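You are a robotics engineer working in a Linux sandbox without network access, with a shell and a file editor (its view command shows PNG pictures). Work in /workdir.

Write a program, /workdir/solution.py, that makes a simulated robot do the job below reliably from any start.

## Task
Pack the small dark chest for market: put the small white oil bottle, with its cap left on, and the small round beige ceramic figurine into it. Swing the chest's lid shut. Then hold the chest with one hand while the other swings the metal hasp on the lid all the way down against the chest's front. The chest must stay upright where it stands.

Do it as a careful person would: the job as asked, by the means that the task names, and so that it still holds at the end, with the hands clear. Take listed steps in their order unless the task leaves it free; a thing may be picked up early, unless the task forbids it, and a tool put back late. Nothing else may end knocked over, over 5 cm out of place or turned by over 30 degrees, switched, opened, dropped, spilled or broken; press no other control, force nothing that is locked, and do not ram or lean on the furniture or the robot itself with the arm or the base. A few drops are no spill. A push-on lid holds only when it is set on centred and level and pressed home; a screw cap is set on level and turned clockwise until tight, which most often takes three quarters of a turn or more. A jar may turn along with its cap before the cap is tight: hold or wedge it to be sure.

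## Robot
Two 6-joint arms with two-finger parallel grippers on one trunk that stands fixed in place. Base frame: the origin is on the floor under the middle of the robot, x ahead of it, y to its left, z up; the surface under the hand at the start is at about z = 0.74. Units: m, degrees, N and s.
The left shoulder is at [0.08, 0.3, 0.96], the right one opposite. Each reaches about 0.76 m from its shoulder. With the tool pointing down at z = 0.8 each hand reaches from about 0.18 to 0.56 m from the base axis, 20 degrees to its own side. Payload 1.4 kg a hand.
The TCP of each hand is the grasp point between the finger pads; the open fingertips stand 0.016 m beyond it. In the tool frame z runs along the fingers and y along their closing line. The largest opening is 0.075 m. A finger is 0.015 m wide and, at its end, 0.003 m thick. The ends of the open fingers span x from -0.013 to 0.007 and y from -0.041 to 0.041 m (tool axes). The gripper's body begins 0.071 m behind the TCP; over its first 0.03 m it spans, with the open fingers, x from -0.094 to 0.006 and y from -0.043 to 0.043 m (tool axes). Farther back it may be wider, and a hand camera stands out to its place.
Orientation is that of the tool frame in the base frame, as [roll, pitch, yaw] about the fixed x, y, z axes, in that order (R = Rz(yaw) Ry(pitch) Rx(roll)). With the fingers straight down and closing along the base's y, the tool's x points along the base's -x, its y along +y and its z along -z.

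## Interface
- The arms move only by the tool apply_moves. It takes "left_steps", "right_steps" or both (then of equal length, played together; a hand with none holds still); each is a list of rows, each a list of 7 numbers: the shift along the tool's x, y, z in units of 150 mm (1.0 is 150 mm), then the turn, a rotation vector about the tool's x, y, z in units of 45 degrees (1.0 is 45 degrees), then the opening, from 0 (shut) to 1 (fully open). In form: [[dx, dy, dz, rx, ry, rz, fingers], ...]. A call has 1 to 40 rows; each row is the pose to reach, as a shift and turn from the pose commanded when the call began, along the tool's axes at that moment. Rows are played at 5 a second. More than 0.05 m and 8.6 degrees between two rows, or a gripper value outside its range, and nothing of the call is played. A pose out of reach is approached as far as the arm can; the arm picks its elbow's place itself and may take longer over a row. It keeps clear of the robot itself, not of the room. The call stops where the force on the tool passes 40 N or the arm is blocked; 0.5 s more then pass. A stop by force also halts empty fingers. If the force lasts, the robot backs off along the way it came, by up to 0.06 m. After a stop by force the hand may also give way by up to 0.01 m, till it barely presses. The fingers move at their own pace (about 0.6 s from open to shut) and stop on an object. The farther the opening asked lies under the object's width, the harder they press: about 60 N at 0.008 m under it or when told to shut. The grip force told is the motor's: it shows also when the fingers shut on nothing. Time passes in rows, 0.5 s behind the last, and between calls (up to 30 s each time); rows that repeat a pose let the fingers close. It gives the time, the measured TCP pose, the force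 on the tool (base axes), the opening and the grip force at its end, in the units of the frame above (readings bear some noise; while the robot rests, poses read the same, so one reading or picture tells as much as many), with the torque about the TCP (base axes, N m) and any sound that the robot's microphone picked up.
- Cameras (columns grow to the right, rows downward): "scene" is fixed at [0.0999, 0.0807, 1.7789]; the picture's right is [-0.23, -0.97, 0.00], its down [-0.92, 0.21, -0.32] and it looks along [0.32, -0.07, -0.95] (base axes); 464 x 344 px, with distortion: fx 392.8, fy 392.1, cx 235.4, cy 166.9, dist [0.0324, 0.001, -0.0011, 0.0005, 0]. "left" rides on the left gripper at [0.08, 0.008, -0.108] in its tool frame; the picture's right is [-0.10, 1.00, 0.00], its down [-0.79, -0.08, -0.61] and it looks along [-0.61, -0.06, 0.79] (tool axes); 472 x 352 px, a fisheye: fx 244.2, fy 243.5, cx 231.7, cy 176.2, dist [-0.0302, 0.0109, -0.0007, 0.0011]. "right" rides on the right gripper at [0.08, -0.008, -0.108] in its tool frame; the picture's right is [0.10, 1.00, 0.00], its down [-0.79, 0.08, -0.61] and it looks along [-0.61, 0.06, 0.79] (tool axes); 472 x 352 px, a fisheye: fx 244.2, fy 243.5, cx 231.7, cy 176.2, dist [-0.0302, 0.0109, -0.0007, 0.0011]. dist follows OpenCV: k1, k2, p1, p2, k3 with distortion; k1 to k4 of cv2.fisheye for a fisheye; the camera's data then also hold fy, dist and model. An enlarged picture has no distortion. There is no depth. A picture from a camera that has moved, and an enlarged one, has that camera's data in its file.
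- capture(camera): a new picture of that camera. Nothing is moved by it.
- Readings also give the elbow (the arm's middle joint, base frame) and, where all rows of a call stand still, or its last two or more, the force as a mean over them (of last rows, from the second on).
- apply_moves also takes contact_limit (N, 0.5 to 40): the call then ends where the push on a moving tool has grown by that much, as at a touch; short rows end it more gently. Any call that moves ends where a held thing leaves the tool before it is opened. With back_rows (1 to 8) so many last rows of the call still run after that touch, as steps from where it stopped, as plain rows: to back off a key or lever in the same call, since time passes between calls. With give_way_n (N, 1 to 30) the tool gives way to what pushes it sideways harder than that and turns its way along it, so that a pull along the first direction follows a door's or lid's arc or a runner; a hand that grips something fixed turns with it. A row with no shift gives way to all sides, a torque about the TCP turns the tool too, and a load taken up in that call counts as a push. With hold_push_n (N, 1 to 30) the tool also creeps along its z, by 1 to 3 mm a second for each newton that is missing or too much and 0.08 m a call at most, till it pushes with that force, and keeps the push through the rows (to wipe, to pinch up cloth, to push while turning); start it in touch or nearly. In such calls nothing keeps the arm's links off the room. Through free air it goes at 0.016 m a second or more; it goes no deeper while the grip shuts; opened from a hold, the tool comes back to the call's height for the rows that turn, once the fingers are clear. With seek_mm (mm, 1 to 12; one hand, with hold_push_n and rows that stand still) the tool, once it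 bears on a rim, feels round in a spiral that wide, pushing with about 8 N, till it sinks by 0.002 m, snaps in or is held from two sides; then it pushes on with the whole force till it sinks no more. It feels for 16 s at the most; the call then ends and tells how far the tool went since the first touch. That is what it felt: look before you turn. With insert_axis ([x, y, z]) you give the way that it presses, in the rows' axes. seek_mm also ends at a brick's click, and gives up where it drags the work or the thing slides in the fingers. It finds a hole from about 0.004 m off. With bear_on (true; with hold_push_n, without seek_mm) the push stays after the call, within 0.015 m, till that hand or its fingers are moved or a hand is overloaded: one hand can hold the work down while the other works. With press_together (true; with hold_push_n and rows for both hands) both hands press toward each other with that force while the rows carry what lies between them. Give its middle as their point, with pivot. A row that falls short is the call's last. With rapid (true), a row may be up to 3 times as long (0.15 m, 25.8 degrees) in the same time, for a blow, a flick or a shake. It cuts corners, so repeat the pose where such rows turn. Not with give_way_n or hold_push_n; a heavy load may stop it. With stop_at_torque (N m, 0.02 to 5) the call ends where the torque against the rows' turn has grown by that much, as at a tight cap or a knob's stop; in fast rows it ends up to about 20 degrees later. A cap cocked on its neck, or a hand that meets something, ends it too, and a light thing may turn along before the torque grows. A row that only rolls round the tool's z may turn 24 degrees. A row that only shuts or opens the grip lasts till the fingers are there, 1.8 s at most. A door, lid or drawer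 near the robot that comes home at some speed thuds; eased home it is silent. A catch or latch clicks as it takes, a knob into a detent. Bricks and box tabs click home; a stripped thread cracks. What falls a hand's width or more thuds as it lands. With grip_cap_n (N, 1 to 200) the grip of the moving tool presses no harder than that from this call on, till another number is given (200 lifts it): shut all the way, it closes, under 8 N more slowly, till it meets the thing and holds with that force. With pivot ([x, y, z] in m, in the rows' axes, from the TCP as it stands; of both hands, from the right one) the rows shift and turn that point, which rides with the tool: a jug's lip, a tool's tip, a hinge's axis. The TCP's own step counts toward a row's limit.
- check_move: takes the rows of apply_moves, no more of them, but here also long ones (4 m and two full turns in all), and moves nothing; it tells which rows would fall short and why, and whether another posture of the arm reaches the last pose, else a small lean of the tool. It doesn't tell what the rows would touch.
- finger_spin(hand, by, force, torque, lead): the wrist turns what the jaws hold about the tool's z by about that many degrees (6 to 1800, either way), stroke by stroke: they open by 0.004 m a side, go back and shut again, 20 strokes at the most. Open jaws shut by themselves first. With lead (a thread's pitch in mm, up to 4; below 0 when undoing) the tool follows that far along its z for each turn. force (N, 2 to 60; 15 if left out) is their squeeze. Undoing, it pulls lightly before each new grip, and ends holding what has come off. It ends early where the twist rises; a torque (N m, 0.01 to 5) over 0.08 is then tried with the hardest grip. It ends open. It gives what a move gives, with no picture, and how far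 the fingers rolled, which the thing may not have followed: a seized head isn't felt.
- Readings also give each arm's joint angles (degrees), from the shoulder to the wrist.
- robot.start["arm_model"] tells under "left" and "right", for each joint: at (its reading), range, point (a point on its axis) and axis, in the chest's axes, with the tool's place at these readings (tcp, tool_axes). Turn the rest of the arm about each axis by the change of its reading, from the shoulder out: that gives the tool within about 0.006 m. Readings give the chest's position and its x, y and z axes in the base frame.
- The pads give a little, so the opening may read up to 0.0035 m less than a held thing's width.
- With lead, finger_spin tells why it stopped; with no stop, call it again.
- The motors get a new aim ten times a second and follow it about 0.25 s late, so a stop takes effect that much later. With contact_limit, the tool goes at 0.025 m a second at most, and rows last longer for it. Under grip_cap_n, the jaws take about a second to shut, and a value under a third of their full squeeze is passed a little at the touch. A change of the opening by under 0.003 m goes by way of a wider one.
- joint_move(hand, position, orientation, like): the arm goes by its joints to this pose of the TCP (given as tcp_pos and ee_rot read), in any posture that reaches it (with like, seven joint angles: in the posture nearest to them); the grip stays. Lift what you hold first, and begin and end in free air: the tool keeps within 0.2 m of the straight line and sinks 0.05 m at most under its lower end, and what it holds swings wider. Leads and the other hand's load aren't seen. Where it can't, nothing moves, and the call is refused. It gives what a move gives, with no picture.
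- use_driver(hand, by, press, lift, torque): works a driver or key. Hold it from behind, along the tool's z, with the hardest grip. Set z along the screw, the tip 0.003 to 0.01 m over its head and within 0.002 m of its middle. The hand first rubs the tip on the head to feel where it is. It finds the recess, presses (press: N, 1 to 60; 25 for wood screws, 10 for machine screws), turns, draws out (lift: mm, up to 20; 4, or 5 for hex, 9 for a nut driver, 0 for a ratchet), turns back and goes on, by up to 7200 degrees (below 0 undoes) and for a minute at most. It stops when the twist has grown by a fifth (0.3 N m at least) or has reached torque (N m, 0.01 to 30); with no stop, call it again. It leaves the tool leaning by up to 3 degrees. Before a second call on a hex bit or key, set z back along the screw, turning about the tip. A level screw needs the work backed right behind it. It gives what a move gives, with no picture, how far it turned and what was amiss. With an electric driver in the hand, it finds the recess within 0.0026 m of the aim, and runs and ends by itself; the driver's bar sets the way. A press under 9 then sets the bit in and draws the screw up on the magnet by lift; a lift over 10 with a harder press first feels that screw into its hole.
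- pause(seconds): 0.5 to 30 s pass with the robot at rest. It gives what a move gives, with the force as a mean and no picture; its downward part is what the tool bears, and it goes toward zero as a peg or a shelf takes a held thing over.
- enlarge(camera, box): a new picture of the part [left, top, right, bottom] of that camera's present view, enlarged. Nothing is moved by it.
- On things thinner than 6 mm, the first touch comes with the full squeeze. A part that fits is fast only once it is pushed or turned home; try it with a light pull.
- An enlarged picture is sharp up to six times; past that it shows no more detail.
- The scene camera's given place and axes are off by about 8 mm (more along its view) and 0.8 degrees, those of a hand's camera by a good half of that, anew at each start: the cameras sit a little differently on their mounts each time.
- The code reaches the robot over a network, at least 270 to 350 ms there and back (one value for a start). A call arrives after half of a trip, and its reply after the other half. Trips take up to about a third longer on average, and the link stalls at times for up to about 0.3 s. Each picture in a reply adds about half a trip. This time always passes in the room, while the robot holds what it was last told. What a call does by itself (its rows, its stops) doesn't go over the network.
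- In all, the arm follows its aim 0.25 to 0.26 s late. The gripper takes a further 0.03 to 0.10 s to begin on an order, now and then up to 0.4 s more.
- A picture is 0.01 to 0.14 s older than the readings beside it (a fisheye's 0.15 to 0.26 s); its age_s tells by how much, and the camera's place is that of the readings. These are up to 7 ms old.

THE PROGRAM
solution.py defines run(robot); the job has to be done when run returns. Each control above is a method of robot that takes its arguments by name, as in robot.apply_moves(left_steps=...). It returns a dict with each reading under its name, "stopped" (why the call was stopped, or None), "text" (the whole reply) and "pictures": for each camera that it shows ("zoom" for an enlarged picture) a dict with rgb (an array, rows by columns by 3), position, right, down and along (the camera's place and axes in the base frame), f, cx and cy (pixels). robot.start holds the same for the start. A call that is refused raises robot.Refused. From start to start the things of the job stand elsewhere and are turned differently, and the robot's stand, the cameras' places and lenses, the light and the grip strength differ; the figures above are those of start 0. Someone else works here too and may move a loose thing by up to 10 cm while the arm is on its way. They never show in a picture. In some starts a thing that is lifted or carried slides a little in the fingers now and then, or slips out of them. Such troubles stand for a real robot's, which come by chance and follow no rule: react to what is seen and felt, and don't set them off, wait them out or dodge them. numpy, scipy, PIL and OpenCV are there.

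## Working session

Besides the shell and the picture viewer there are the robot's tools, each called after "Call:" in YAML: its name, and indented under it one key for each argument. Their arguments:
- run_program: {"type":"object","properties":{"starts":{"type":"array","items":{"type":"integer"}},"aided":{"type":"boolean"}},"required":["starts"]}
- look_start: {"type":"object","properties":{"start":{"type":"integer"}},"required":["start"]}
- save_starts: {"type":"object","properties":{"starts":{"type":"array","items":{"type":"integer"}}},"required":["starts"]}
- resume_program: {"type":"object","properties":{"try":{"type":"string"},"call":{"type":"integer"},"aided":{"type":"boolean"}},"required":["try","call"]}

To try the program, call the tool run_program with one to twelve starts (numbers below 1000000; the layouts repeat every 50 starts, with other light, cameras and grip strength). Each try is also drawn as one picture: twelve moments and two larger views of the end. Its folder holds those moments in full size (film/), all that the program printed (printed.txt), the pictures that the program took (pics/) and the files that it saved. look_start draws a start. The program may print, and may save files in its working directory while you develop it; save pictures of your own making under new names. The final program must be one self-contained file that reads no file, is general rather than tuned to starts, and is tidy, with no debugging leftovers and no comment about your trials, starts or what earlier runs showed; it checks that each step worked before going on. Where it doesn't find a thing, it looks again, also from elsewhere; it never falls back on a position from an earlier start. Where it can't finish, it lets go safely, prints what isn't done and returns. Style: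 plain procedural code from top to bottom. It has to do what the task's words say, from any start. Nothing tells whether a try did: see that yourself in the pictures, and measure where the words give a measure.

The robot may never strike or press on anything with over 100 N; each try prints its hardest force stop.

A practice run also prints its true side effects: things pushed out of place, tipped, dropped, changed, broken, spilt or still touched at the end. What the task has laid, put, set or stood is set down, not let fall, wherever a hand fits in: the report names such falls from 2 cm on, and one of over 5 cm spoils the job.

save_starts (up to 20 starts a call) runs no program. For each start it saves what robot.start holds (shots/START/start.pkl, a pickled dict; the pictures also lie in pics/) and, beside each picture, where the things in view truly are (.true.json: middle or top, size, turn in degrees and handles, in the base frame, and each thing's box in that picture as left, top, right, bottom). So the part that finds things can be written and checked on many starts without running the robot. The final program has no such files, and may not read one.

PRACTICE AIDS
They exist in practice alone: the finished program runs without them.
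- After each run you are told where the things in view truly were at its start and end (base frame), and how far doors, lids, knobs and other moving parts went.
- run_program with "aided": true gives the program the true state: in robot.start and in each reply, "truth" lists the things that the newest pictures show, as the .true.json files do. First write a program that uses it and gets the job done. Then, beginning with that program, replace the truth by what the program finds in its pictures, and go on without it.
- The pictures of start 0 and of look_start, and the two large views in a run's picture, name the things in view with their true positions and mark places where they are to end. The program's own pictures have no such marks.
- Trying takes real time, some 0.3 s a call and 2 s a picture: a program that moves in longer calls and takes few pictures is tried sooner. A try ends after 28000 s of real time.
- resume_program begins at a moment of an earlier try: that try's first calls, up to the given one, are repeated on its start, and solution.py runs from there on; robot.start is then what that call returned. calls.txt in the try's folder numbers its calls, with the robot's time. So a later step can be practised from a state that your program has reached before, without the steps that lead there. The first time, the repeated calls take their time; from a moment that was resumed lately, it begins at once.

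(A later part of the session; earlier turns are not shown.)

View /workdir/pics/m0.png

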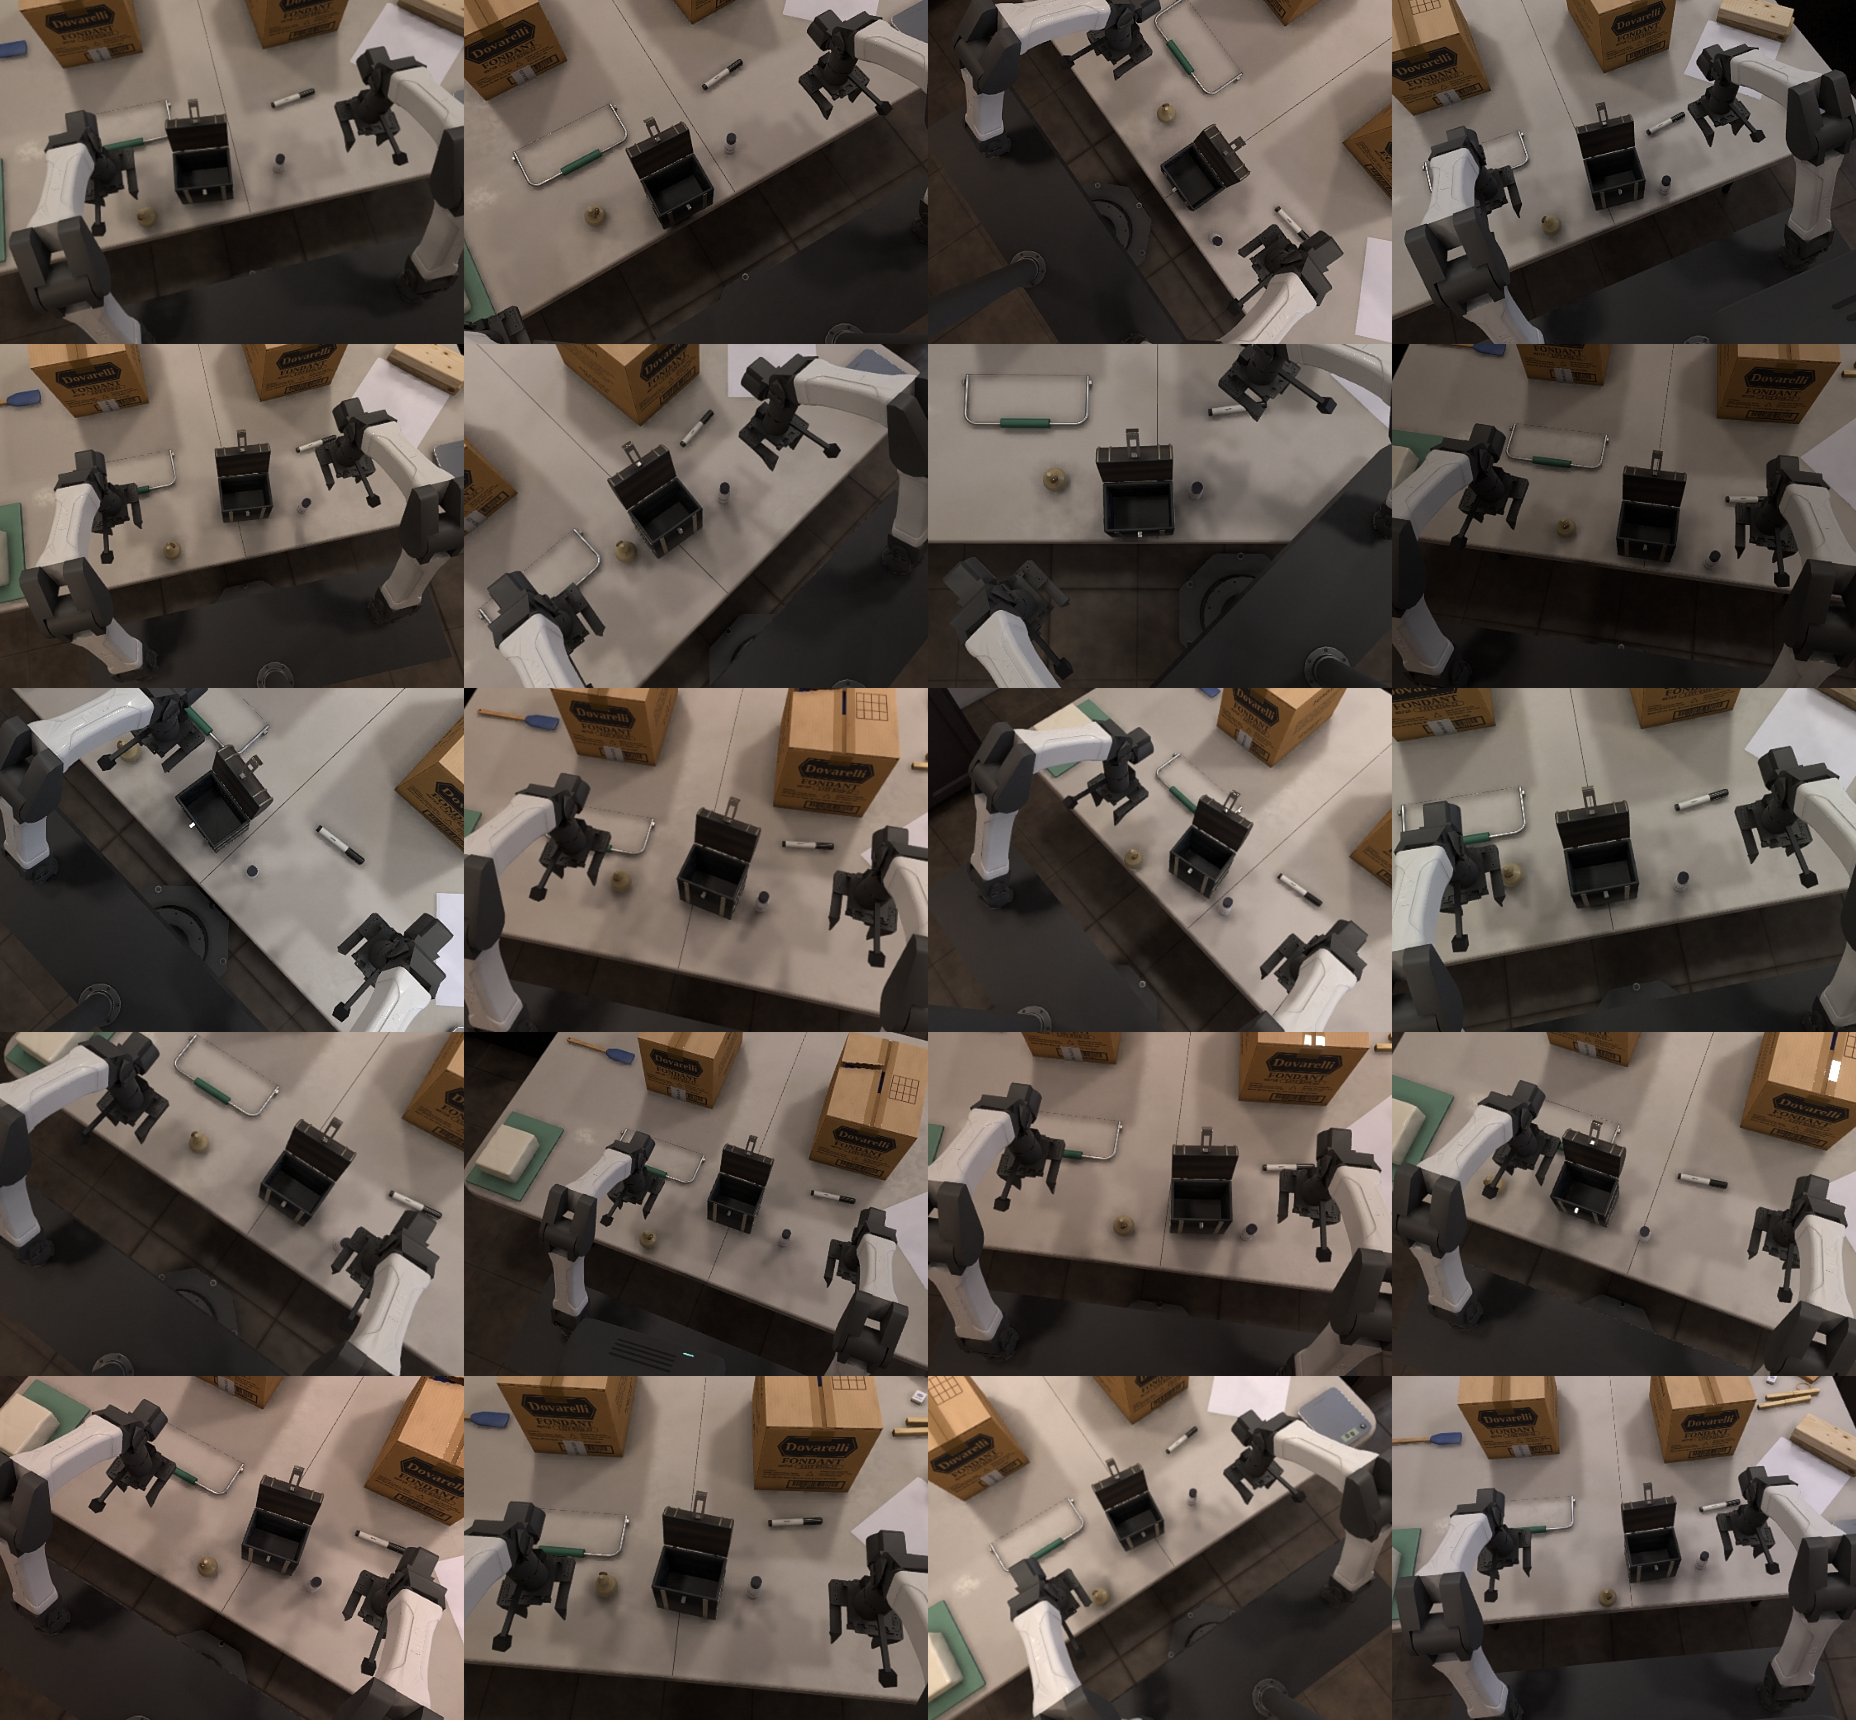

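```bash
cd /workdir; cat > solution.py <<'E'
import numpy as np, pickle
def proj(p,X):
    d=np.array(X)-p['position']
    z=d@p['along']
    return p['cx']+p['f']*(d@p['right'])/z, p['cy']+p['f']*(d@p['down'])/z
def run(robot):
    print(robot.start.keys())
    print(robot.start['truth'])
    T={t['name']:t for t in robot.start['truth']} if isinstance(robot.start['truth'],list) else None
    p=robot.start['pictures']['scene']
    for n,w in (('small dark chest',55),('chest hasp',30),('small oil bottle',30),('cream hen figurine',30),('chest lid',40)):
        u,v=proj(p,T[n]['centre'])
        r=robot.enlarge(camera='scene',box=[int(u-w),int(v-w),int(u+w),int(v+w)])
        print(r['text']); print({k:(v.shape if k=='rgb' else v) for k,v in r['pictures']['zoom'].items()})
    r=robot.enlarge(camera='scene',box=[300,20,464,190])
    r=robot.capture(camera='left')
    print(r['text'], r.keys())
    r=robot.apply_moves(left_steps=[[0,0,-0.2*i,0,0,0,1] for i in range(1,4)])
    print(r['text'], r.keys(), r['pictures'].keys())
    r=robot.check_move(left_steps=[[0,0,-3,0,0,0,1]])
    print(r)
E
```

```text
(no output)
```

Call:
run_program:
  starts: [0]
  aided: true

```text
start 0: the program ran to its end; ended at 5 s after 9 calls; force stops 0; side effects: none; picture: runs/004_start0/film.png
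truly, at the start (base frame, m): cream hen figurine middle [0.372, 0.266, 0.777], turned -150.0 degrees; small dark chest middle [0.425, 0.097, 0.807], turned -97.0 degrees; small oil bottle middle [0.432, -0.106, 0.781], turned -90.0 degrees; chest lid middle [0.509, 0.087, 0.922], turned to 100.0 degrees (shut 0.0, open 100.0); chest hasp middle [0.53, 0.084, 1.0], turned to 120.0 degrees (shut 0.0, open 120.0); lid middle [0.432, -0.106, 0.818], turned -90.0 degrees; wire bow middle [0.648, 0.3, 0.75], turned -90.0 degrees; marker pen middle [0.63, -0.206, 0.749], turned -82.0 degrees; front end fondant slice middle [0.41, 0.735, 0.784], turned -90.0 degrees; second fondant slice middle [0.45, 0.735, 0.784], turned -90.0 degrees
truly, at the end (base frame, m): cream hen figurine middle [0.372, 0.266, 0.777], turned -150.0 degrees; small dark chest middle [0.425, 0.097, 0.807], turned -97.0 degrees; small oil bottle middle [0.432, -0.106, 0.781], turned -90.0 degrees; chest lid middle [0.509, 0.087, 0.922], turned to 100.0 degrees (shut 0.0, open 100.0); chest hasp middle [0.53, 0.084, 1.0], turned to 120.0 degrees (shut 0.0, open 120.0); lid middle [0.432, -0.106, 0.818], turned -90.0 degrees; marker pen middle [0.63, -0.206, 0.749], turned -82.0 degrees; wire bow middle [0.648, 0.3, 0.75], turned -90.0 degrees
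truly, parts that move: chest lid turns from 0 (shut) to 100 (open) degrees: 100 at the start, 100 to 100 on the way, 100 at the end; chest hasp turns from 0 (shut) to 120 (open) degrees: 120 at the start, 120 to 120 on the way, 120 at the end
3975, -0.3007, 0.8839]
right_ee_rot: [179.5, 0.1, 179.9]
right_wrist_force: [0.0, -0.4, -0.2]
right_wrist_torque: [0.02, 0.03, 0.01]
right_opening: 0.0751
right_finger_force: 0.1
right_joint angles: [-0.3, 26.8, 0.0, 93.3, 59.8, 89.5, -0.2]
right_elbow: [0.2016, -0.3007, 1.1958]
left joints allow a turn about the tool's z of: [120.0, -120.0]
chest position: [-0.0001, 0.0, 0.9602]
chest axes: [[1.0, 0.0, 0.0], [0.0, 1.0, 0.0], [0.0, 0.0, 1.0]] dict_keys(['stopped', 'text', 'time', 'left_tcp_pos', 'left_ee_rot', 'left_wrist_force', 'left_wrist_torque', 'left_opening', 'left_finger_force', 'left_joint angles', 'left_elbow', 'right_tcp_pos', 'right_ee_rot', 'right_wrist_force', 'right_wrist_torque', 'right_opening', 'right_finger_force', 'right_joint angles', 'right_elbow', "left joints allow a turn about the tool's z of", 'chest position', 'chest axes', 'truth', 'pictures']) dict_keys([])
{'stopped': None, 'text': 'left hand would fall short: row 1 (row 1: joint 4 at its end (1 is at the shoulder); short by 0.416 m and 0.0 degrees; no clear posture reaches the last pose from here)', 'left hand would fall short': 'row 1 (row 1: joint 4 at its end (1 is at the shoulder); short by 0.416 m and 0.0 degrees; no clear posture reaches the last pose from here)', 'truth': [{'name': 'cream hen figurine', 'centre': [0.372, 0.266, 0.777], 'size': [0.055, 0.055, 0.075], 'yaw': -150.0, 'tilt': 0, 'foot_top_z': [0.74, 0.815]}, {'name': 'small dark chest', 'centre': [0.425, 0.097, 0.807], 'size': [0.14, 0.112, 0.135], 'yaw': -97.0, 'tilt': 0, 'foot_top_z':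 [0.74, 0.875]}, {'name': 'small oil bottle', 'centre': [0.432, -0.106, 0.781], 'size': [0.03, 0.03, 0.083], 'yaw': -90.0, 'tilt': 0, 'foot_top_z': [0.74, 0.823]}, {'name': 'chest lid', 'centre': [0.509, 0.087, 0.922], 'moves': 'turns', 'axis': [0.12, 0.99, 0.0], 'pivot': [0.481, 0.09, 0.876], 'now': 100.0, 'shut_open': [0.0, 100.0]}, {'name': 'chest hasp', 'centre': [0.53, 0.084, 1.0], 'moves': 'turns', 'axis': [0.12, 0.99, 0.0], 'pivot': [0.508, 0.087, 0.977], 'now': 120.0, 'shut_open': [0.0, 120.0]}, {'name': 'lid', 'centre': [0.432, -0.106, 0.818], 'size': [0.024, 0.024, 0.016], 'yaw': -90.0, 'tilt': 0, 'foot_top_z': [0.81, 0.826]}, {'name': 'marker pen', 'centre': [0.63, -0.206, 0.749], 'size': [0.135, 0.02, 0.018], 'yaw': -82.0, 'tilt': 0, 'foot_top_z': [0.74, 0.758]}, {'name': 'wire bow', 'centre': [0.648, 0.3, 0.75], 'size': [0.3, 0.13, 0.022], 'yaw': -90.0, 'tilt': 1, 'foot_top_z': [0.739, 0.762]}], 'pictures': {}}
```

```bash
cd /workdir; ls runs/004_start0 runs/004_start0/*/; cat runs/004_start0/calls.txt; cut -c1-400 runs/004_start0/printed.txt | head -60
```

```text
runs/004_start0:
calls.txt
film
film.png
pics
printed.txt
solution.py

runs/004_start0/film/:
00_0s.png
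01_0s.png
02_0s.png
03_5s.png
04_5s.png
05_5s.png
06_5s.png
07_5s.png
08_5s.png
09_5s.png
10_5s.png
11_5s.png

runs/004_start0/pics/:
000_left.json
000_left.png
000_right.json
000_right.png
000_scene.json
000_scene.png
001_zoom.json
001_zoom.png
002_zoom.json
002_zoom.png
003_zoom.json
003_zoom.png
004_zoom.json
004_zoom.png
005_zoom.json
005_zoom.png
006_zoom.json
006_zoom.png
007_left.json
007_left.png
1 0.2 s enlarge
2 0.7 s enlarge
3 1.2 s enlarge
4 1.7 s enlarge
5 2.2 s enlarge
6 2.8 s enlarge
7 3.3 s capture
8 4.9 s apply_moves
9 5.2 s check_move
dict_keys(['stopped', 'text', 'time', 'left_tcp_pos', 'left_ee_rot', 'left_wrist_force', 'left_wrist_torque', 'left_opening', 'left_finger_force', 'left_joint angles', 'left_elbow', 'right_tcp_pos', 'right_ee_rot', 'right_wrist_force', 'right_wrist_torque', 'right_opening', 'right_finger_force', 'right_joint angles', 'right_elbow', 'chest position', 'chest axes', 'truth', 'pictures', 'arm_model'])
[{'name': 'cream hen figurine', 'centre': [0.372, 0.266, 0.777], 'size': [0.055, 0.055, 0.075], 'yaw': -150.0, 'tilt': 0, 'foot_top_z': [0.74, 0.815]}, {'name': 'small dark chest', 'centre': [0.425, 0.097, 0.807], 'size': [0.14, 0.112, 0.135], 'yaw': -97.0, 'tilt': 0, 'foot_top_z': [0.74, 0.875]}, {'name': 'small oil bottle', 'centre': [0.432, -0.106, 0.781], 'size': [0.03, 0.03, 0.083], 'yaw': -9
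3.16 times; it has an f, cx and cy of its own
{'position': array([0.0999, 0.0807, 1.7789]), 'right': array([-0.2268, -0.9739,  0.    ]), 'down': array([-0.9213,  0.2145, -0.3244]), 'along': array([ 0.3159, -0.0736, -0.9459]), 'f': 1241.5, 'cx': 343.6, 'cy': 151.3, 'age_s': 0.037, 'rgb': (348, 464, 3)}
5.81 times; it has an f, cx and cy of its own
{'position': array([0.0999, 0.0807, 1.7789]), 'right': array([-0.2268, -0.9739,  0.    ]), 'down': array([-0.9213,  0.2145, -0.3244]), 'along': array([ 0.3159, -0.0736, -0.9459]), 'f': 2281.8, 'cx': 495.3, 'cy': 550.6, 'age_s': 0.045, 'rgb': (348, 464, 3)}
5.79 times; it has an f, cx and cy of its own
{'position': array([0.0999, 0.0807, 1.7789]), 'right': array([-0.2268, -0.9739,  0.    ]), 'down': array([-0.9213,  0.2145, -0.3244]), 'along': array([ 0.3159, -0.0736, -0.9459]), 'f': 2275.6, 'cx': 8.6, 'cy': 225.4, 'age_s': 0.052, 'rgb': (348, 464, 3)}
5.80 times; it has an f, cx and cy of its own
{'position': array([0.0999, 0.0807, 1.7789]), 'right': array([-0.2268, -0.9739,  0.    ]), 'down': array([-0.9213,  0.2145, -0.3244]), 'along': array([ 0.3159, -0.0736, -0.9459]), 'f': 2278.7, 'cx': 772.3, 'cy': -76.5, 'age_s': 0.026, 'rgb': (348, 464, 3)}
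4.35 times; it has an f, cx and cy of its own
{'position': array([0.0999, 0.0807, 1.7789]), 'right': array([-0.2268, -0.9739,  0.    ]), 'down': array([-0.9213,  0.2145, -0.3244]), 'along': array([ 0.3159, -0.0736, -0.9459]), 'f': 1709.1, 'cx': 411.8, 'cy': 351.8, 'age_s': 0.044, 'rgb': (348, 464, 3)}
taken dict_keys(['stopped', 'text', 'taken', 'truth', 'pictures'])
time: 4.9
left_tcp_pos: [0.3954, 0.3007, 0.9688]
left_ee_rot: [-179.7, -1.0, 180.0]
left_wrist_force: [-2.9, -0.4, -3.7]
left_wrist_torque: [-0.01, -0.05, 0.01]
left_opening: 0.075
left_finger_force: 0.2
left_joint angles: [-0.3, 25.0, 0.0, 76.7, 79.3, 89.7, -0.3]
left_elbow: [0.1897, 0.3011, 1.2017]
right_tcp_pos: [0.3975, -0.3007, 0.8839]
right_ee_rot: [179.5, 0.1, 179.9]
right_wrist_force: [0.0, -0.4, -0.2]
right_wrist_torque: [0.02, 0.03, 0.01]
right_opening: 0.0751
right_finger_force: 0.1
right_joint angles: [-0.3, 26.8, 0.0, 93.3, 59.8, 89.5, -0.2]
right_elbow: [0.2016, -0.3007, 1.1958]
left joints allow a turn about the tool's z of: [120.0, -120.0]
chest position: [-0.0001, 0.0, 0.9602]
chest axes: [[1.0, 0.0, 0.0], [0.0, 1.0, 0.0], [0.0, 0.0, 1.0]] dict_keys(['stopped', 'text', 'time', 'left_tcp_pos', 'left_ee_rot', 'left_wrist_force', 'left_wrist_torque', 'left_opening', 'left_finger_force', 'left_joint angles', 'left_elbow', 'right_tcp_pos', 'right_ee_rot', 'right_wrist_force', 'right_wrist_torque', 'right_opening', 'right_finger_force', 'right_joint angles', 'right_elbow', "l
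{'stopped': None, 'text': 'left hand would fall short: row 1 (row 1: joint 4 at its end (1 is at the shoulder); short by 0.416 m and 0.0 degrees; no clear posture reaches the last pose from here)', 'left hand would fall short': 'row 1 (row 1: joint 4 at its end (1 is at the shoulder); short by 0.416 m and 0.0 degrees; no clear posture reaches the last pose from here)', 'truth': [{'name': 'cream he
```

View /workdir/runs/004_start0/film.png

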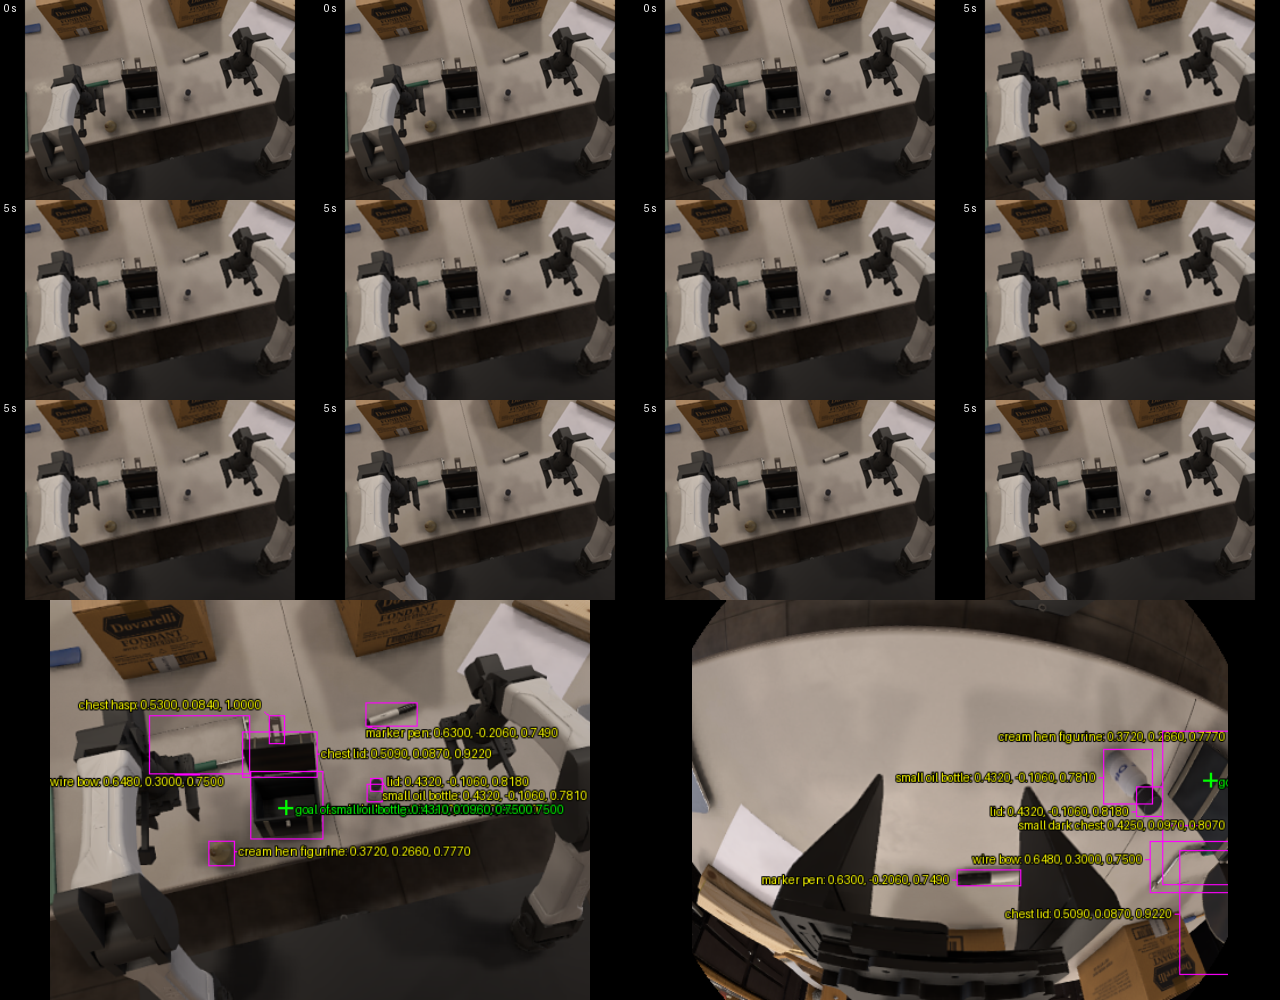

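```bash
cd /workdir; cat > mont.py <<'E'
import sys
from PIL import Image, ImageDraw
import numpy as np
def mont(files,out,cols=3,scale=1.0,gamma=1.0,label=True):
    ims=[Image.open(f).convert('RGB') for f in files]
    if gamma!=1: ims=[Image.fromarray((255*(np.asarray(i)/255.)**gamma).astype('uint8')) for i in ims]
    ims=[i.resize((int(i.width*scale),int(i.height*scale)),Image.LANCZOS) for i in ims]
    w=max(i.width for i in ims);h=max(i.height for i in ims)
    rows=(len(ims)+cols-1)//cols
    m=Image.new('RGB',(w*cols,h*rows))
    for k,i in enumerate(ims):
        if label: ImageDraw.Draw(i).text((3,3),'/'.join(files[k].split('/')[-3::2]),fill=(255,255,0))
        m.paste(i,((k%cols)*w,(k//cols)*h))
    m.save(out)
if __name__=='__main__':
    mont(sys.argv[5:],sys.argv[1],int(sys.argv[2]),float(sys.argv[3]),float(sys.argv[4]))
E
python3 mont.py pics/a.png 3 1.3 0.6 runs/004_start0/pics/00[1-6]_zoom.png
```

```text
(no output)
```

View /workdir/pics/a.png

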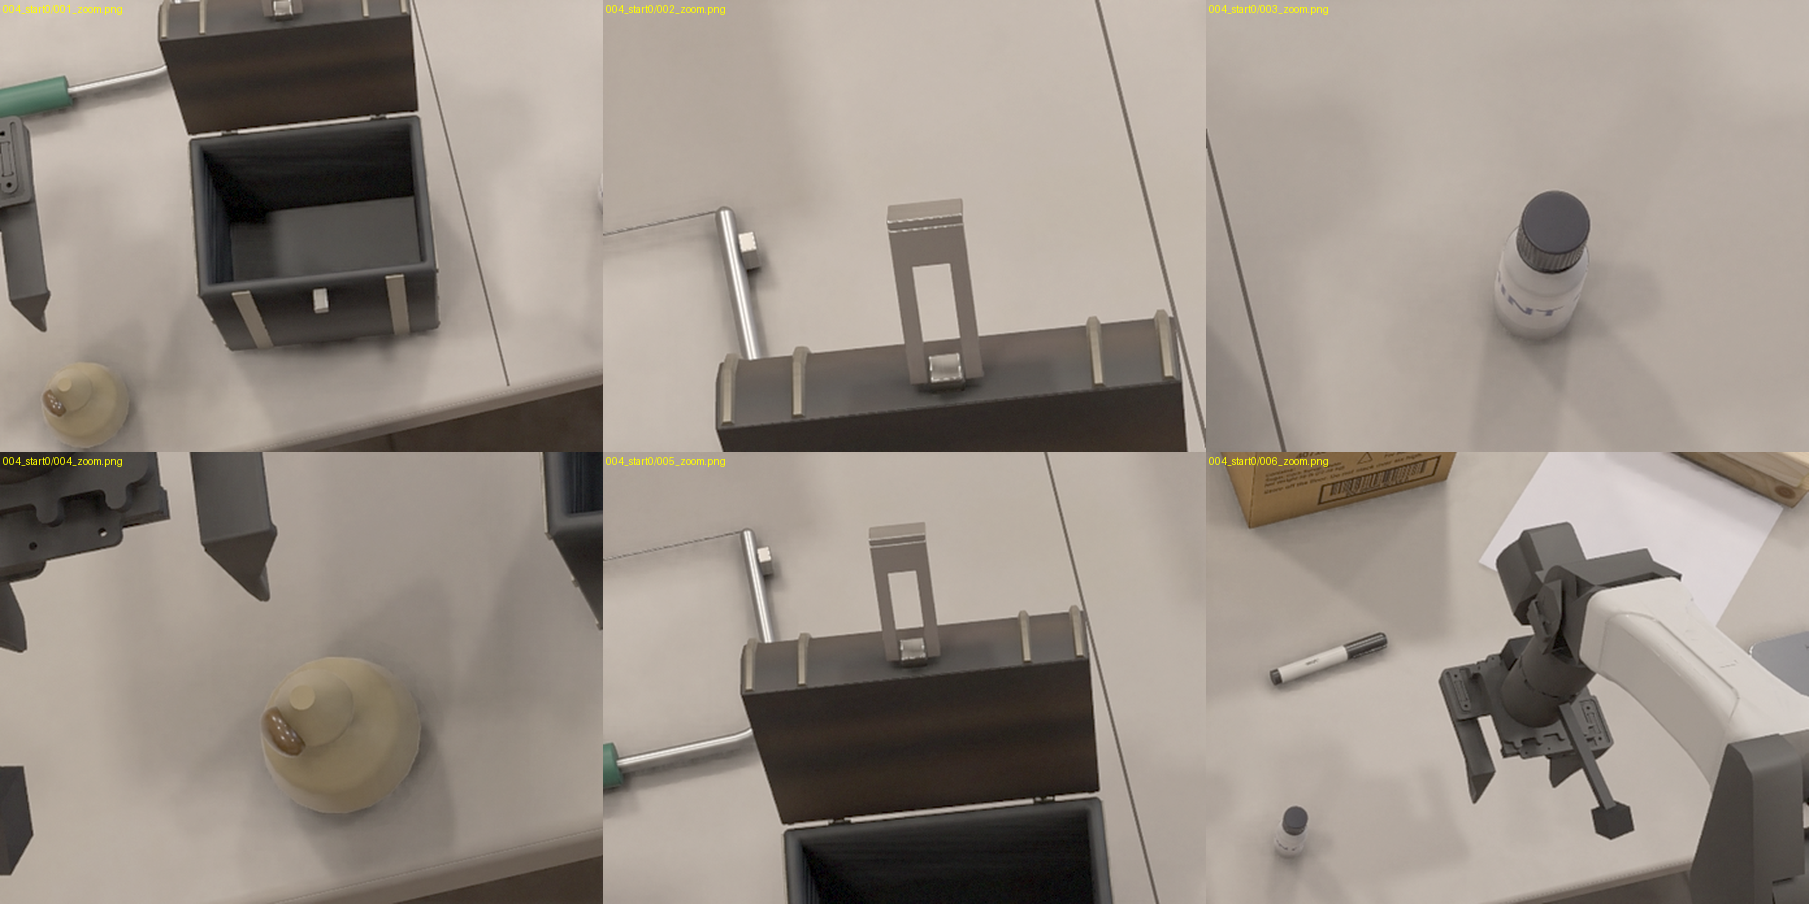

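```bash
mkdir -p /workdir/dev; cd /workdir; cat > dev/base.py <<'E'
import numpy as np, pickle, cv2
from scipy.spatial.transform import Rotation as Rot
SIDE={'left':1,'right':-1}
def rot(v): return Rot.from_rotvec(v).as_matrix()
def rotvec(R): return Rot.from_matrix(R).as_rotvec()
def rz(a): return rot([0,0,np.radians(a)])
def ry(a): return rot([0,np.radians(a),0])
def rx(a): return rot([np.radians(a),0,0])
DOWN=np.diag([-1.,1.,-1.])
def aim(heading,tilt,roll=0): return rz(heading)@ry(-tilt)@DOWN@rz(roll)
def pose(r,h): return np.array(r[h+'_tcp_pos'],float),Rot.from_euler('xyz',r[h+'_ee_rot'],degrees=True).as_matrix()
L1,L2,L3=0.2639,0.2523,0.0741
def ik(h,p,R):
    s=SIDE[h]
    W=p+R@np.array([-0.044,0,-0.166])-np.array([0.06,0.3*s,0.9602])
    az=np.degrees(np.arctan2(W[1],W[0]))
    A=rz(-az)@R
    z=A[:,2]
    side=np.degrees(np.arcsin(np.clip(z[1],-1,1)))
    pit=np.degrees(np.arctan2(z[0],z[2]))%360
    r=np.hypot(W[0],W[1])-0.02-L3*np.sin(np.radians(pit)); u=W[2]-L3*np.cos(np.radians(pit))
    d=np.hypot(r,u)
    c=(d*d-L1*L1-L2*L2)/(2*L1*L2)
    if abs(c)>1: return None
    b=np.arccos(c)
    q2=np.degrees(np.arctan2(r,u)-np.arctan2(L2*np.sin(b),L1+L2*np.cos(b)))
    q4=np.degrees(b)+13.76
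    M=(ry(pit)@rx(-side)).T@A
    ro=np.degrees(np.arctan2(M[1,0],M[0,0]))
    return np.array([-s*az,q2,0,q4,pit-q2-q4,90+s*side,-s*ro])
class Dev:
    def __init__(s,robot):
        s.rb=robot; s.r=robot.start; s.log=[('start',{},robot.start)]
        s.cmd={h:pose(s.r,h) for h in SIDE}; s.open={h:1. for h in SIDE}
    def call(s,name,**k):
        r=getattr(s.rb,name)(**k); s.log.append((name,k,r))
        if 'left_tcp_pos' in r: s.r=r
        return r
    def save(s): pickle.dump(s.log,open('log.pkl','wb'))
    def go(s,h,p,R,o=None,step=0.03,ang=7,hold=1,**k):
        p=np.array(p,float); p0,R0=s.cmd[h]
        if o is not None: s.open[h]=o
        d=R0.T@(p-p0); w=rotvec(R0.T@R)
        n=int(max(1,np.ceil(np.linalg.norm(d)/step),np.ceil(np.degrees(np.linalg.norm(w))/ang)))
        n=min(n,40-hold)
        rows=[[*(d*f/0.15),*(w*f/np.radians(45)),s.open[h]] for f in [*(np.arange(1,n+1)/n),*[1]*hold]]
        r=s.call('apply_moves',**{h+'_steps':np.array(rows).tolist()},**k)
        s.cmd[h]=(p,R)
        pm,Rm=pose(r,h)
        q=ik(h,p,R)
        print(len(s.log)-1,h,'to',p.round(3),'err mm',((pm-p)*1000).round(1),'deg',np.degrees(rotvec(Rm@R.T)).round(1),'F',r[h+'_wrist_force'],'q',r[h+'_joint angles'],'ik',None if q is None else q.round(1),r['stopped'])
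        return r
    def zoom(s,cam,X,size,pic=None):
        pic=pic or s.call('capture',camera=cam)['pictures'][cam]
        u,v=project(pic,X); w=size/np.linalg.norm(np.array(X)-pic['position'])*pic['f']
        H,Wd=pic['rgb'].shape[:2]
        return s.call('enlarge',camera=cam,box=[int(max(0,u-w)),int(max(0,v-w*.75)),int(min(Wd,u+w)),int(min(H,v+w*.75))])
def project(pic,X):
    d=(np.asarray(X,float)-pic['position'])@np.array([pic['right'],pic['down'],pic['along']]).T
    x,y,z=d[...,0],d[...,1],d[...,2]
    k=pic.get('dist')
    if pic.get('model')=='fisheye':
        r=np.hypot(x,y)+1e-12; t=np.arctan2(r,z); t2=t*t
        g=t*(1+t2*(k[0]+t2*(k[1]+t2*(k[2]+t2*k[3]))))/r
        x,y=x*g,y*g
    else:
        x,y=x/z,y/z
        if k is not None:
            r2=x*x+y*y; g=1+r2*(k[0]+r2*(k[1]+r2*k[4]))
            x,y=x*g+2*k[2]*x*y+k[3]*(r2+2*x*x),y*g+k[2]*(r2+2*y*y)+2*k[3]*x*y
    return np.stack([pic['cx']+pic['f']*x,pic['cy']+pic.get('fy',pic['f'])*y],-1)
def truth(r): return {t['name']:t for t in r['truth']}
E
cat > dev/x1.py <<'E'
def run(robot):
    D=Dev(robot); T=truth(robot.start); S=robot.start['pictures']['scene']
    C=np.array(T['small dark chest']['centre'])
    try:
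        D.zoom('scene',C+[0.03,0,0.06],0.2,S)
        # gripper seen from the side, the top and the front
        D.go('right',[0.45,-0.3,1.0],aim(0,30))
        D.go('right',[0.5,-0.25,1.1],aim(0,90))
        D.zoom('scene',pose(D.r,'right')[0]+[-0.08,0,0.02],0.18,S)
        D.go('right',[0.5,-0.25,1.1],aim(0,90,-65))
        D.zoom('scene',pose(D.r,'right')[0]+[-0.08,0,0.0],0.18,S)
        D.go('right',[0.5,-0.25,1.1],aim(0,90,-65),o=0,hold=4)
        D.zoom('scene',pose(D.r,'right')[0]+[-0.08,0,0.0],0.18,S)
        D.call('capture',camera='right')
        D.go('right',[0.5,-0.25,1.1],aim(0,90,0),o=0,hold=2)
        D.zoom('scene',pose(D.r,'right')[0]+[-0.08,0,0.02],0.18,S)
        D.go('right',[0.5,-0.25,1.1],aim(0,90,115),o=1,hold=2)
        D.zoom('scene',pose(D.r,'right')[0]+[-0.08,0,0.0],0.18,S)
        D.go('right',[0.45,-0.3,1.0],aim(0,30))
        # chest from the right side
        D.go('right',[0.42,-0.14,0.95],aim(70,30))
        D.zoom('right',C+[0.03,0,0.07],0.2)
        D.zoom('right',T['small oil bottle']['centre'],0.08)
        D.go('right',[0.47,-0.12,0.95],aim(80,50))
        D.zoom('right',C+[0.07,0,0.15],0.1)
        D.go('right',[0.42,-0.25,0.95],aim(30,40))
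        D.go('right',[0.38,-0.15,0.82],aim(40,45))
        D.zoom('right',T['small oil bottle']['centre'],0.07)
        D.go('right',[0.38,-0.25,0.95],aim(20,30))
        # figurine
        D.go('left',[0.36,0.33,0.95],aim(-40,25))
        D.zoom('left',C+[0.03,0,0.07],0.2)
        D.go('left',[0.36,0.36,0.83],aim(-70,35))
        D.zoom('left',T['cream hen figurine']['centre'],0.07)
        D.zoom('left',C,0.11)
    finally: D.save()
E
cat dev/base.py dev/x1.py > solution.py
python3 - <<'E'
import sys; sys.path.insert(0,'dev')
from base import *
for s in (0,1,29):
    d=pickle.load(open(f'shots/{s}/start.pkl','rb'))
    for h in SIDE: print(ik(h,*pose(d,h)).round(1),d[h+'_joint angles'])
for h,p,R in [('right',[0.45,-0.3,1.0],aim(0,30)),('right',[0.5,-0.25,1.1],aim(0,90,-65)),('right',[0.5,-0.25,1.1],aim(0,90,115)),('right',[0.42,-0.14,0.95],aim(70,30)),('right',[0.47,-0.12,0.95],aim(80,50)),('right',[0.38,-0.15,0.82],aim(40,45)),('left',[0.36,0.33,0.95],aim(-40,25)),('left',[0.36,0.36,0.83],aim(-70,35))]:
    print(ik(h,np.array(p),R))
E
```

```text
[-0.2 26.7  0.  93.3 60.  89.7 -0.3] [-0.2, 26.8, 0.0, 93.3, 60.1, 89.7, -0.3]
[-0.3 26.8  0.  93.4 59.7 89.5 -0.3] [-0.3, 26.8, 0.0, 93.3, 59.8, 89.5, -0.2]
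[-50.   26.5   0.   93.2  59.5  90.6 -49.9] [-50.1, 26.4, 0.0, 93.2, 59.5, 90.5, -49.9]
[ 0.3 26.9  0.  93.2 59.7 89.9 -0.2] [0.3, 26.8, 0.0, 93.2, 59.7, 89.9, -0.2]
[-55.   26.2   0.   94.7  59.   90.6 -54.8] [-55.0, 26.1, 0.0, 94.8, 59.0, 90.7, -54.8]
[-0.2 26.8  0.  93.3 59.8 90.4 -0.2] [-0.2, 26.8, 0.0, 93.3, 59.9, 90.4, -0.2]
[ 0.          7.81661929  0.         94.06162799 48.12175272 90.
  0.        ]
[ 18.16053689  -7.84901497   0.         135.71166243 -37.86264746
 108.16053689 -65.        ]
[  2.11573157  -6.32568834   0.         144.08681696 -47.76112862
  92.11573157 115.        ]
[ 18.87235337  15.02864046   0.          95.47931207  49.57468171
  67.09072706 -47.05241262]
[ 11.87756007  22.99558669   0.          91.0381      42.02143451
  44.69379413 -58.00741924]
[ 20.42343736   9.55063565   0.         145.91613102 -18.76197952
  76.29472621 -14.11513734]
[-10.13109499  -2.18194568   0.         113.65698575  51.88257184
  71.07288715 -47.33787841]
[-22.45124618  17.54301875   0.         121.72576787  42.44655822
  55.03670155 -92.99152473]
```

Call:
run_program:
  starts: [0]
  aided: true

```text
start 0: the program ran to its end; ended at 50 s after 35 calls; force stops 0; side effects: none; picture: runs/005_start0/film.png
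truly, at the start (base frame, m): cream hen figurine middle [0.372, 0.266, 0.777], turned -150.0 degrees; small dark chest middle [0.425, 0.097, 0.807], turned -97.0 degrees; small oil bottle middle [0.432, -0.106, 0.781], turned -90.0 degrees; chest lid middle [0.509, 0.087, 0.922], turned to 100.0 degrees (shut 0.0, open 100.0); chest hasp middle [0.53, 0.084, 1.0], turned to 120.0 degrees (shut 0.0, open 120.0); lid middle [0.432, -0.106, 0.818], turned -90.0 degrees; wire bow middle [0.648, 0.3, 0.75], turned -90.0 degrees; marker pen middle [0.63, -0.206, 0.749], turned -82.0 degrees; front end fondant slice middle [0.41, 0.735, 0.784], turned -90.0 degrees; second fondant slice middle [0.45, 0.735, 0.784], turned -90.0 degrees
truly, at the end (base frame, m): cream hen figurine middle [0.372, 0.266, 0.777], turned -150.0 degrees; small dark chest middle [0.425, 0.097, 0.807], turned -97.0 degrees; small oil bottle middle [0.432, -0.106, 0.781], turned -90.0 degrees; chest lid middle [0.509, 0.087, 0.922], turned to 100.0 degrees (shut 0.0, open 100.0); chest hasp middle [0.53, 0.084, 1.0], turned to 120.0 degrees (shut 0.0, open 120.0); lid middle [0.432, -0.106, 0.818], turned -90.0 degrees; wire bow middle [0.648, 0.3, 0.75], turned -90.0 degrees; marker pen middle [0.63, -0.206, 0.749], turned -82.0 degrees; front end fondant slice middle [0.41, 0.735, 0.784], turned -90.0 degrees; second fondant slice middle [0.45, 0.735, 0.784], turned -90.0 degrees; third fondant slice middle [0.49, 0.735, 0.784], turned -90.0 degrees; green plastic board middle [0.49, 0.735, 0.746], turned -90.0 degrees; rear end fondant slice middle [0.53, 0.735, 0.784], turned -90.0 degrees
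truly, parts that move: chest lid turns from 0 (shut) to 100 (open) degrees: 100 at the start, 100 to 100 on the way, 100 at the end; chest hasp turns from 0 (shut) to 120 (open) degrees: 120 at the start, 120 to 120 on the way, 120 at the end; opened carton front flap turns from 0 (shut) to 150 (open) degrees: -0 at the start, -0 to -0 on the way, -0 at the end; opened carton left flap turns from 0 (shut) to 150 (open) degrees: -0 at the start, -0 to -0 on the way, -0 at the end
ht to [ 0.5  -0.25  1.1 ] err mm [-0.4  0.   5.2] deg [ 0.3 -0.5  0.1] F [0.3, -0.8, 1.4] q [10.3, -12.9, 0.0, 132.9, -30.5, 100.3, 0.2] ik [ 10.3 -12.4   0.  133.2 -30.8 100.3   0. ] None
5 right to [ 0.5  -0.25  1.1 ] err mm [ 0.6 -0.8  3.5] deg [ 0.1 -0.3 -0. ] F [-0.9, -0.4, 2.1] q [18.0, -8.1, 0.0, 135.3, -37.5, 108.0, -65.0] ik [ 18.2  -7.8   0.  135.7 -37.9 108.2 -65. ] None
7 right to [ 0.5  -0.25  1.1 ] err mm [ 0.6 -0.4  2.9] deg [ 0.1 -0.3  0.1] F [0.6, -0.2, 1.4] q [18.0, -8.0, 0.0, 135.4, -37.7, 108.0, -65.0] ik [ 18.2  -7.8   0.  135.7 -37.9 108.2 -65. ] None
10 right to [ 0.5  -0.25  1.1 ] err mm [ 1.2  1.  -6. ] deg [-0.3  0.8 -0.5] F [0.9, 0.4, -1.5] q [10.8, -11.7, 0.0, 133.3, -30.8, 101.3, -0.1] ik [ 10.3 -12.4   0.  133.2 -30.8 100.3   0. ] None
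12 right to [ 0.5  -0.25  1.1 ] err mm [ 0.1 -0.9  3.7] deg [-0.2 -0.3  0.2] F [-0.5, -1.1, 1.8] q [1.8, -6.7, 0.0, 143.7, -47.2, 91.7, 114.8] ik [  2.1  -6.3   0.  144.1 -47.8  92.1 115. ] None
14 right to [ 0.45 -0.3   1.  ] err mm [-0.6  0.3  0.6] deg [ 0.6 -0.2 -0.2] F [-3.0, -0.5, -2.2] q [-0.2, 7.5, 0.0, 94.3, 48.0, 89.5, 0.3] ik [ 0.   7.8  0.  94.1 48.1 90.   0. ] None
15 right to [ 0.42 -0.14  0.95] err mm [-0.1 -1.8  1. ] deg [-0.4 -0.5 -0.5] F [-4.2, -1.8, -2.0] q [18.9, 14.4, 0.0, 96.0, 49.2, 67.8, -46.7] ik [ 18.9  15.    0.   95.5  49.6  67.1 -47.1] None
20 right to [ 0.47 -0.12  0.95] err mm [-3.1 -0.9  0.4] deg [-0.5  0.2 -0. ] F [-4.5, 0.9, -1.5] q [12.0, 22.4, 0.0, 91.5, 42.3, 45.1, -58.0] ik [ 11.9  23.    0.   91.   42.   44.7 -58. ] None
23 right to [ 0.42 -0.25  0.95] err mm [ 1.1  1.4 -0.6] deg [-0.2  0.1  0.4] F [3.5, 0.4, 1.7] q [2.8, -2.3, 0.0, 119.6, 26.2, 72.7, -22.0] ik [  2.6  -2.7   0.  120.   26.   72.8 -21.7] None
24 right to [ 0.38 -0.15  0.82] err mm [2.5 0.5 5. ] deg [ 0.4 -0.5  0.1] F [0.7, -0.9, 2.4] q [20.2, 8.7, 0.0, 145.6, -18.1, 75.9, -14.2] ik [ 20.4   9.6   0.  145.9 -18.8  76.3 -14.1] None
27 right to [ 0.38 -0.25  0.95] err mm [-1.9 -0.3 -3.1] deg [-0.1  0.4  0.4] F [-3.4, 1.3, -2.6] q [7.0, -5.4, 0.0, 119.4, 37.1, 83.3, -11.6] ik [  7.1  -5.4   0.  118.9  37.2  83.6 -11.2] None
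28 left to [0.36 0.33 0.95] err mm [ 1.5  0.1 -1.7] deg [0.2 0.2 0.1] F [2.6, 0.9, 0.1] q [-10.0, -1.6, 0.0, 113.4, 51.7, 71.4, -47.2] ik [-10.1  -2.2   0.  113.7  51.9  71.1 -47.3] None
31 left to [0.36 0.36 0.83] err mm [-1.4 -0.2  1.6] deg [ 0.4 -0.1  0.1] F [0.6, -1.1, 1.6] q [-22.4, 16.7, 0.0, 122.3, 42.4, 55.3, -92.8] ik [-22.5  17.5   0.  121.7  42.4  55.  -93. ] None
```

```bash
cd /workdir; ls runs/005_start0/ runs/005_start0/pics/*.png | tr '\n' ' '; python3 mont.py pics/a.png 3 1.35 0.6 $(ls runs/005_start0/pics/*zoom.png | head -6); python3 mont.py pics/b.png 3 1.35 0.6 $(ls runs/005_start0/pics/*zoom.png | tail -n +7)
```

```text
runs/005_start0/pics/000_left.png runs/005_start0/pics/000_right.png runs/005_start0/pics/000_scene.png runs/005_start0/pics/001_zoom.png runs/005_start0/pics/005_zoom.png runs/005_start0/pics/007_zoom.png runs/005_start0/pics/010_zoom.png runs/005_start0/pics/011_right.png runs/005_start0/pics/013_zoom.png runs/005_start0/pics/016_zoom.png runs/005_start0/pics/020_right.png runs/005_start0/pics/021_zoom.png runs/005_start0/pics/022_right.png runs/005_start0/pics/023_zoom.png runs/005_start0/pics/025_right.png runs/005_start0/pics/026_zoom.png runs/005_start0/pics/030_right.png runs/005_start0/pics/031_zoom.png runs/005_start0/pics/035_left.png runs/005_start0/pics/036_zoom.png runs/005_start0/pics/039_left.png runs/005_start0/pics/040_zoom.png runs/005_start0/pics/041_left.png runs/005_start0/pics/042_zoom.png  runs/005_start0/: calls.txt film film.png log.pkl pics printed.txt solution.py 
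```

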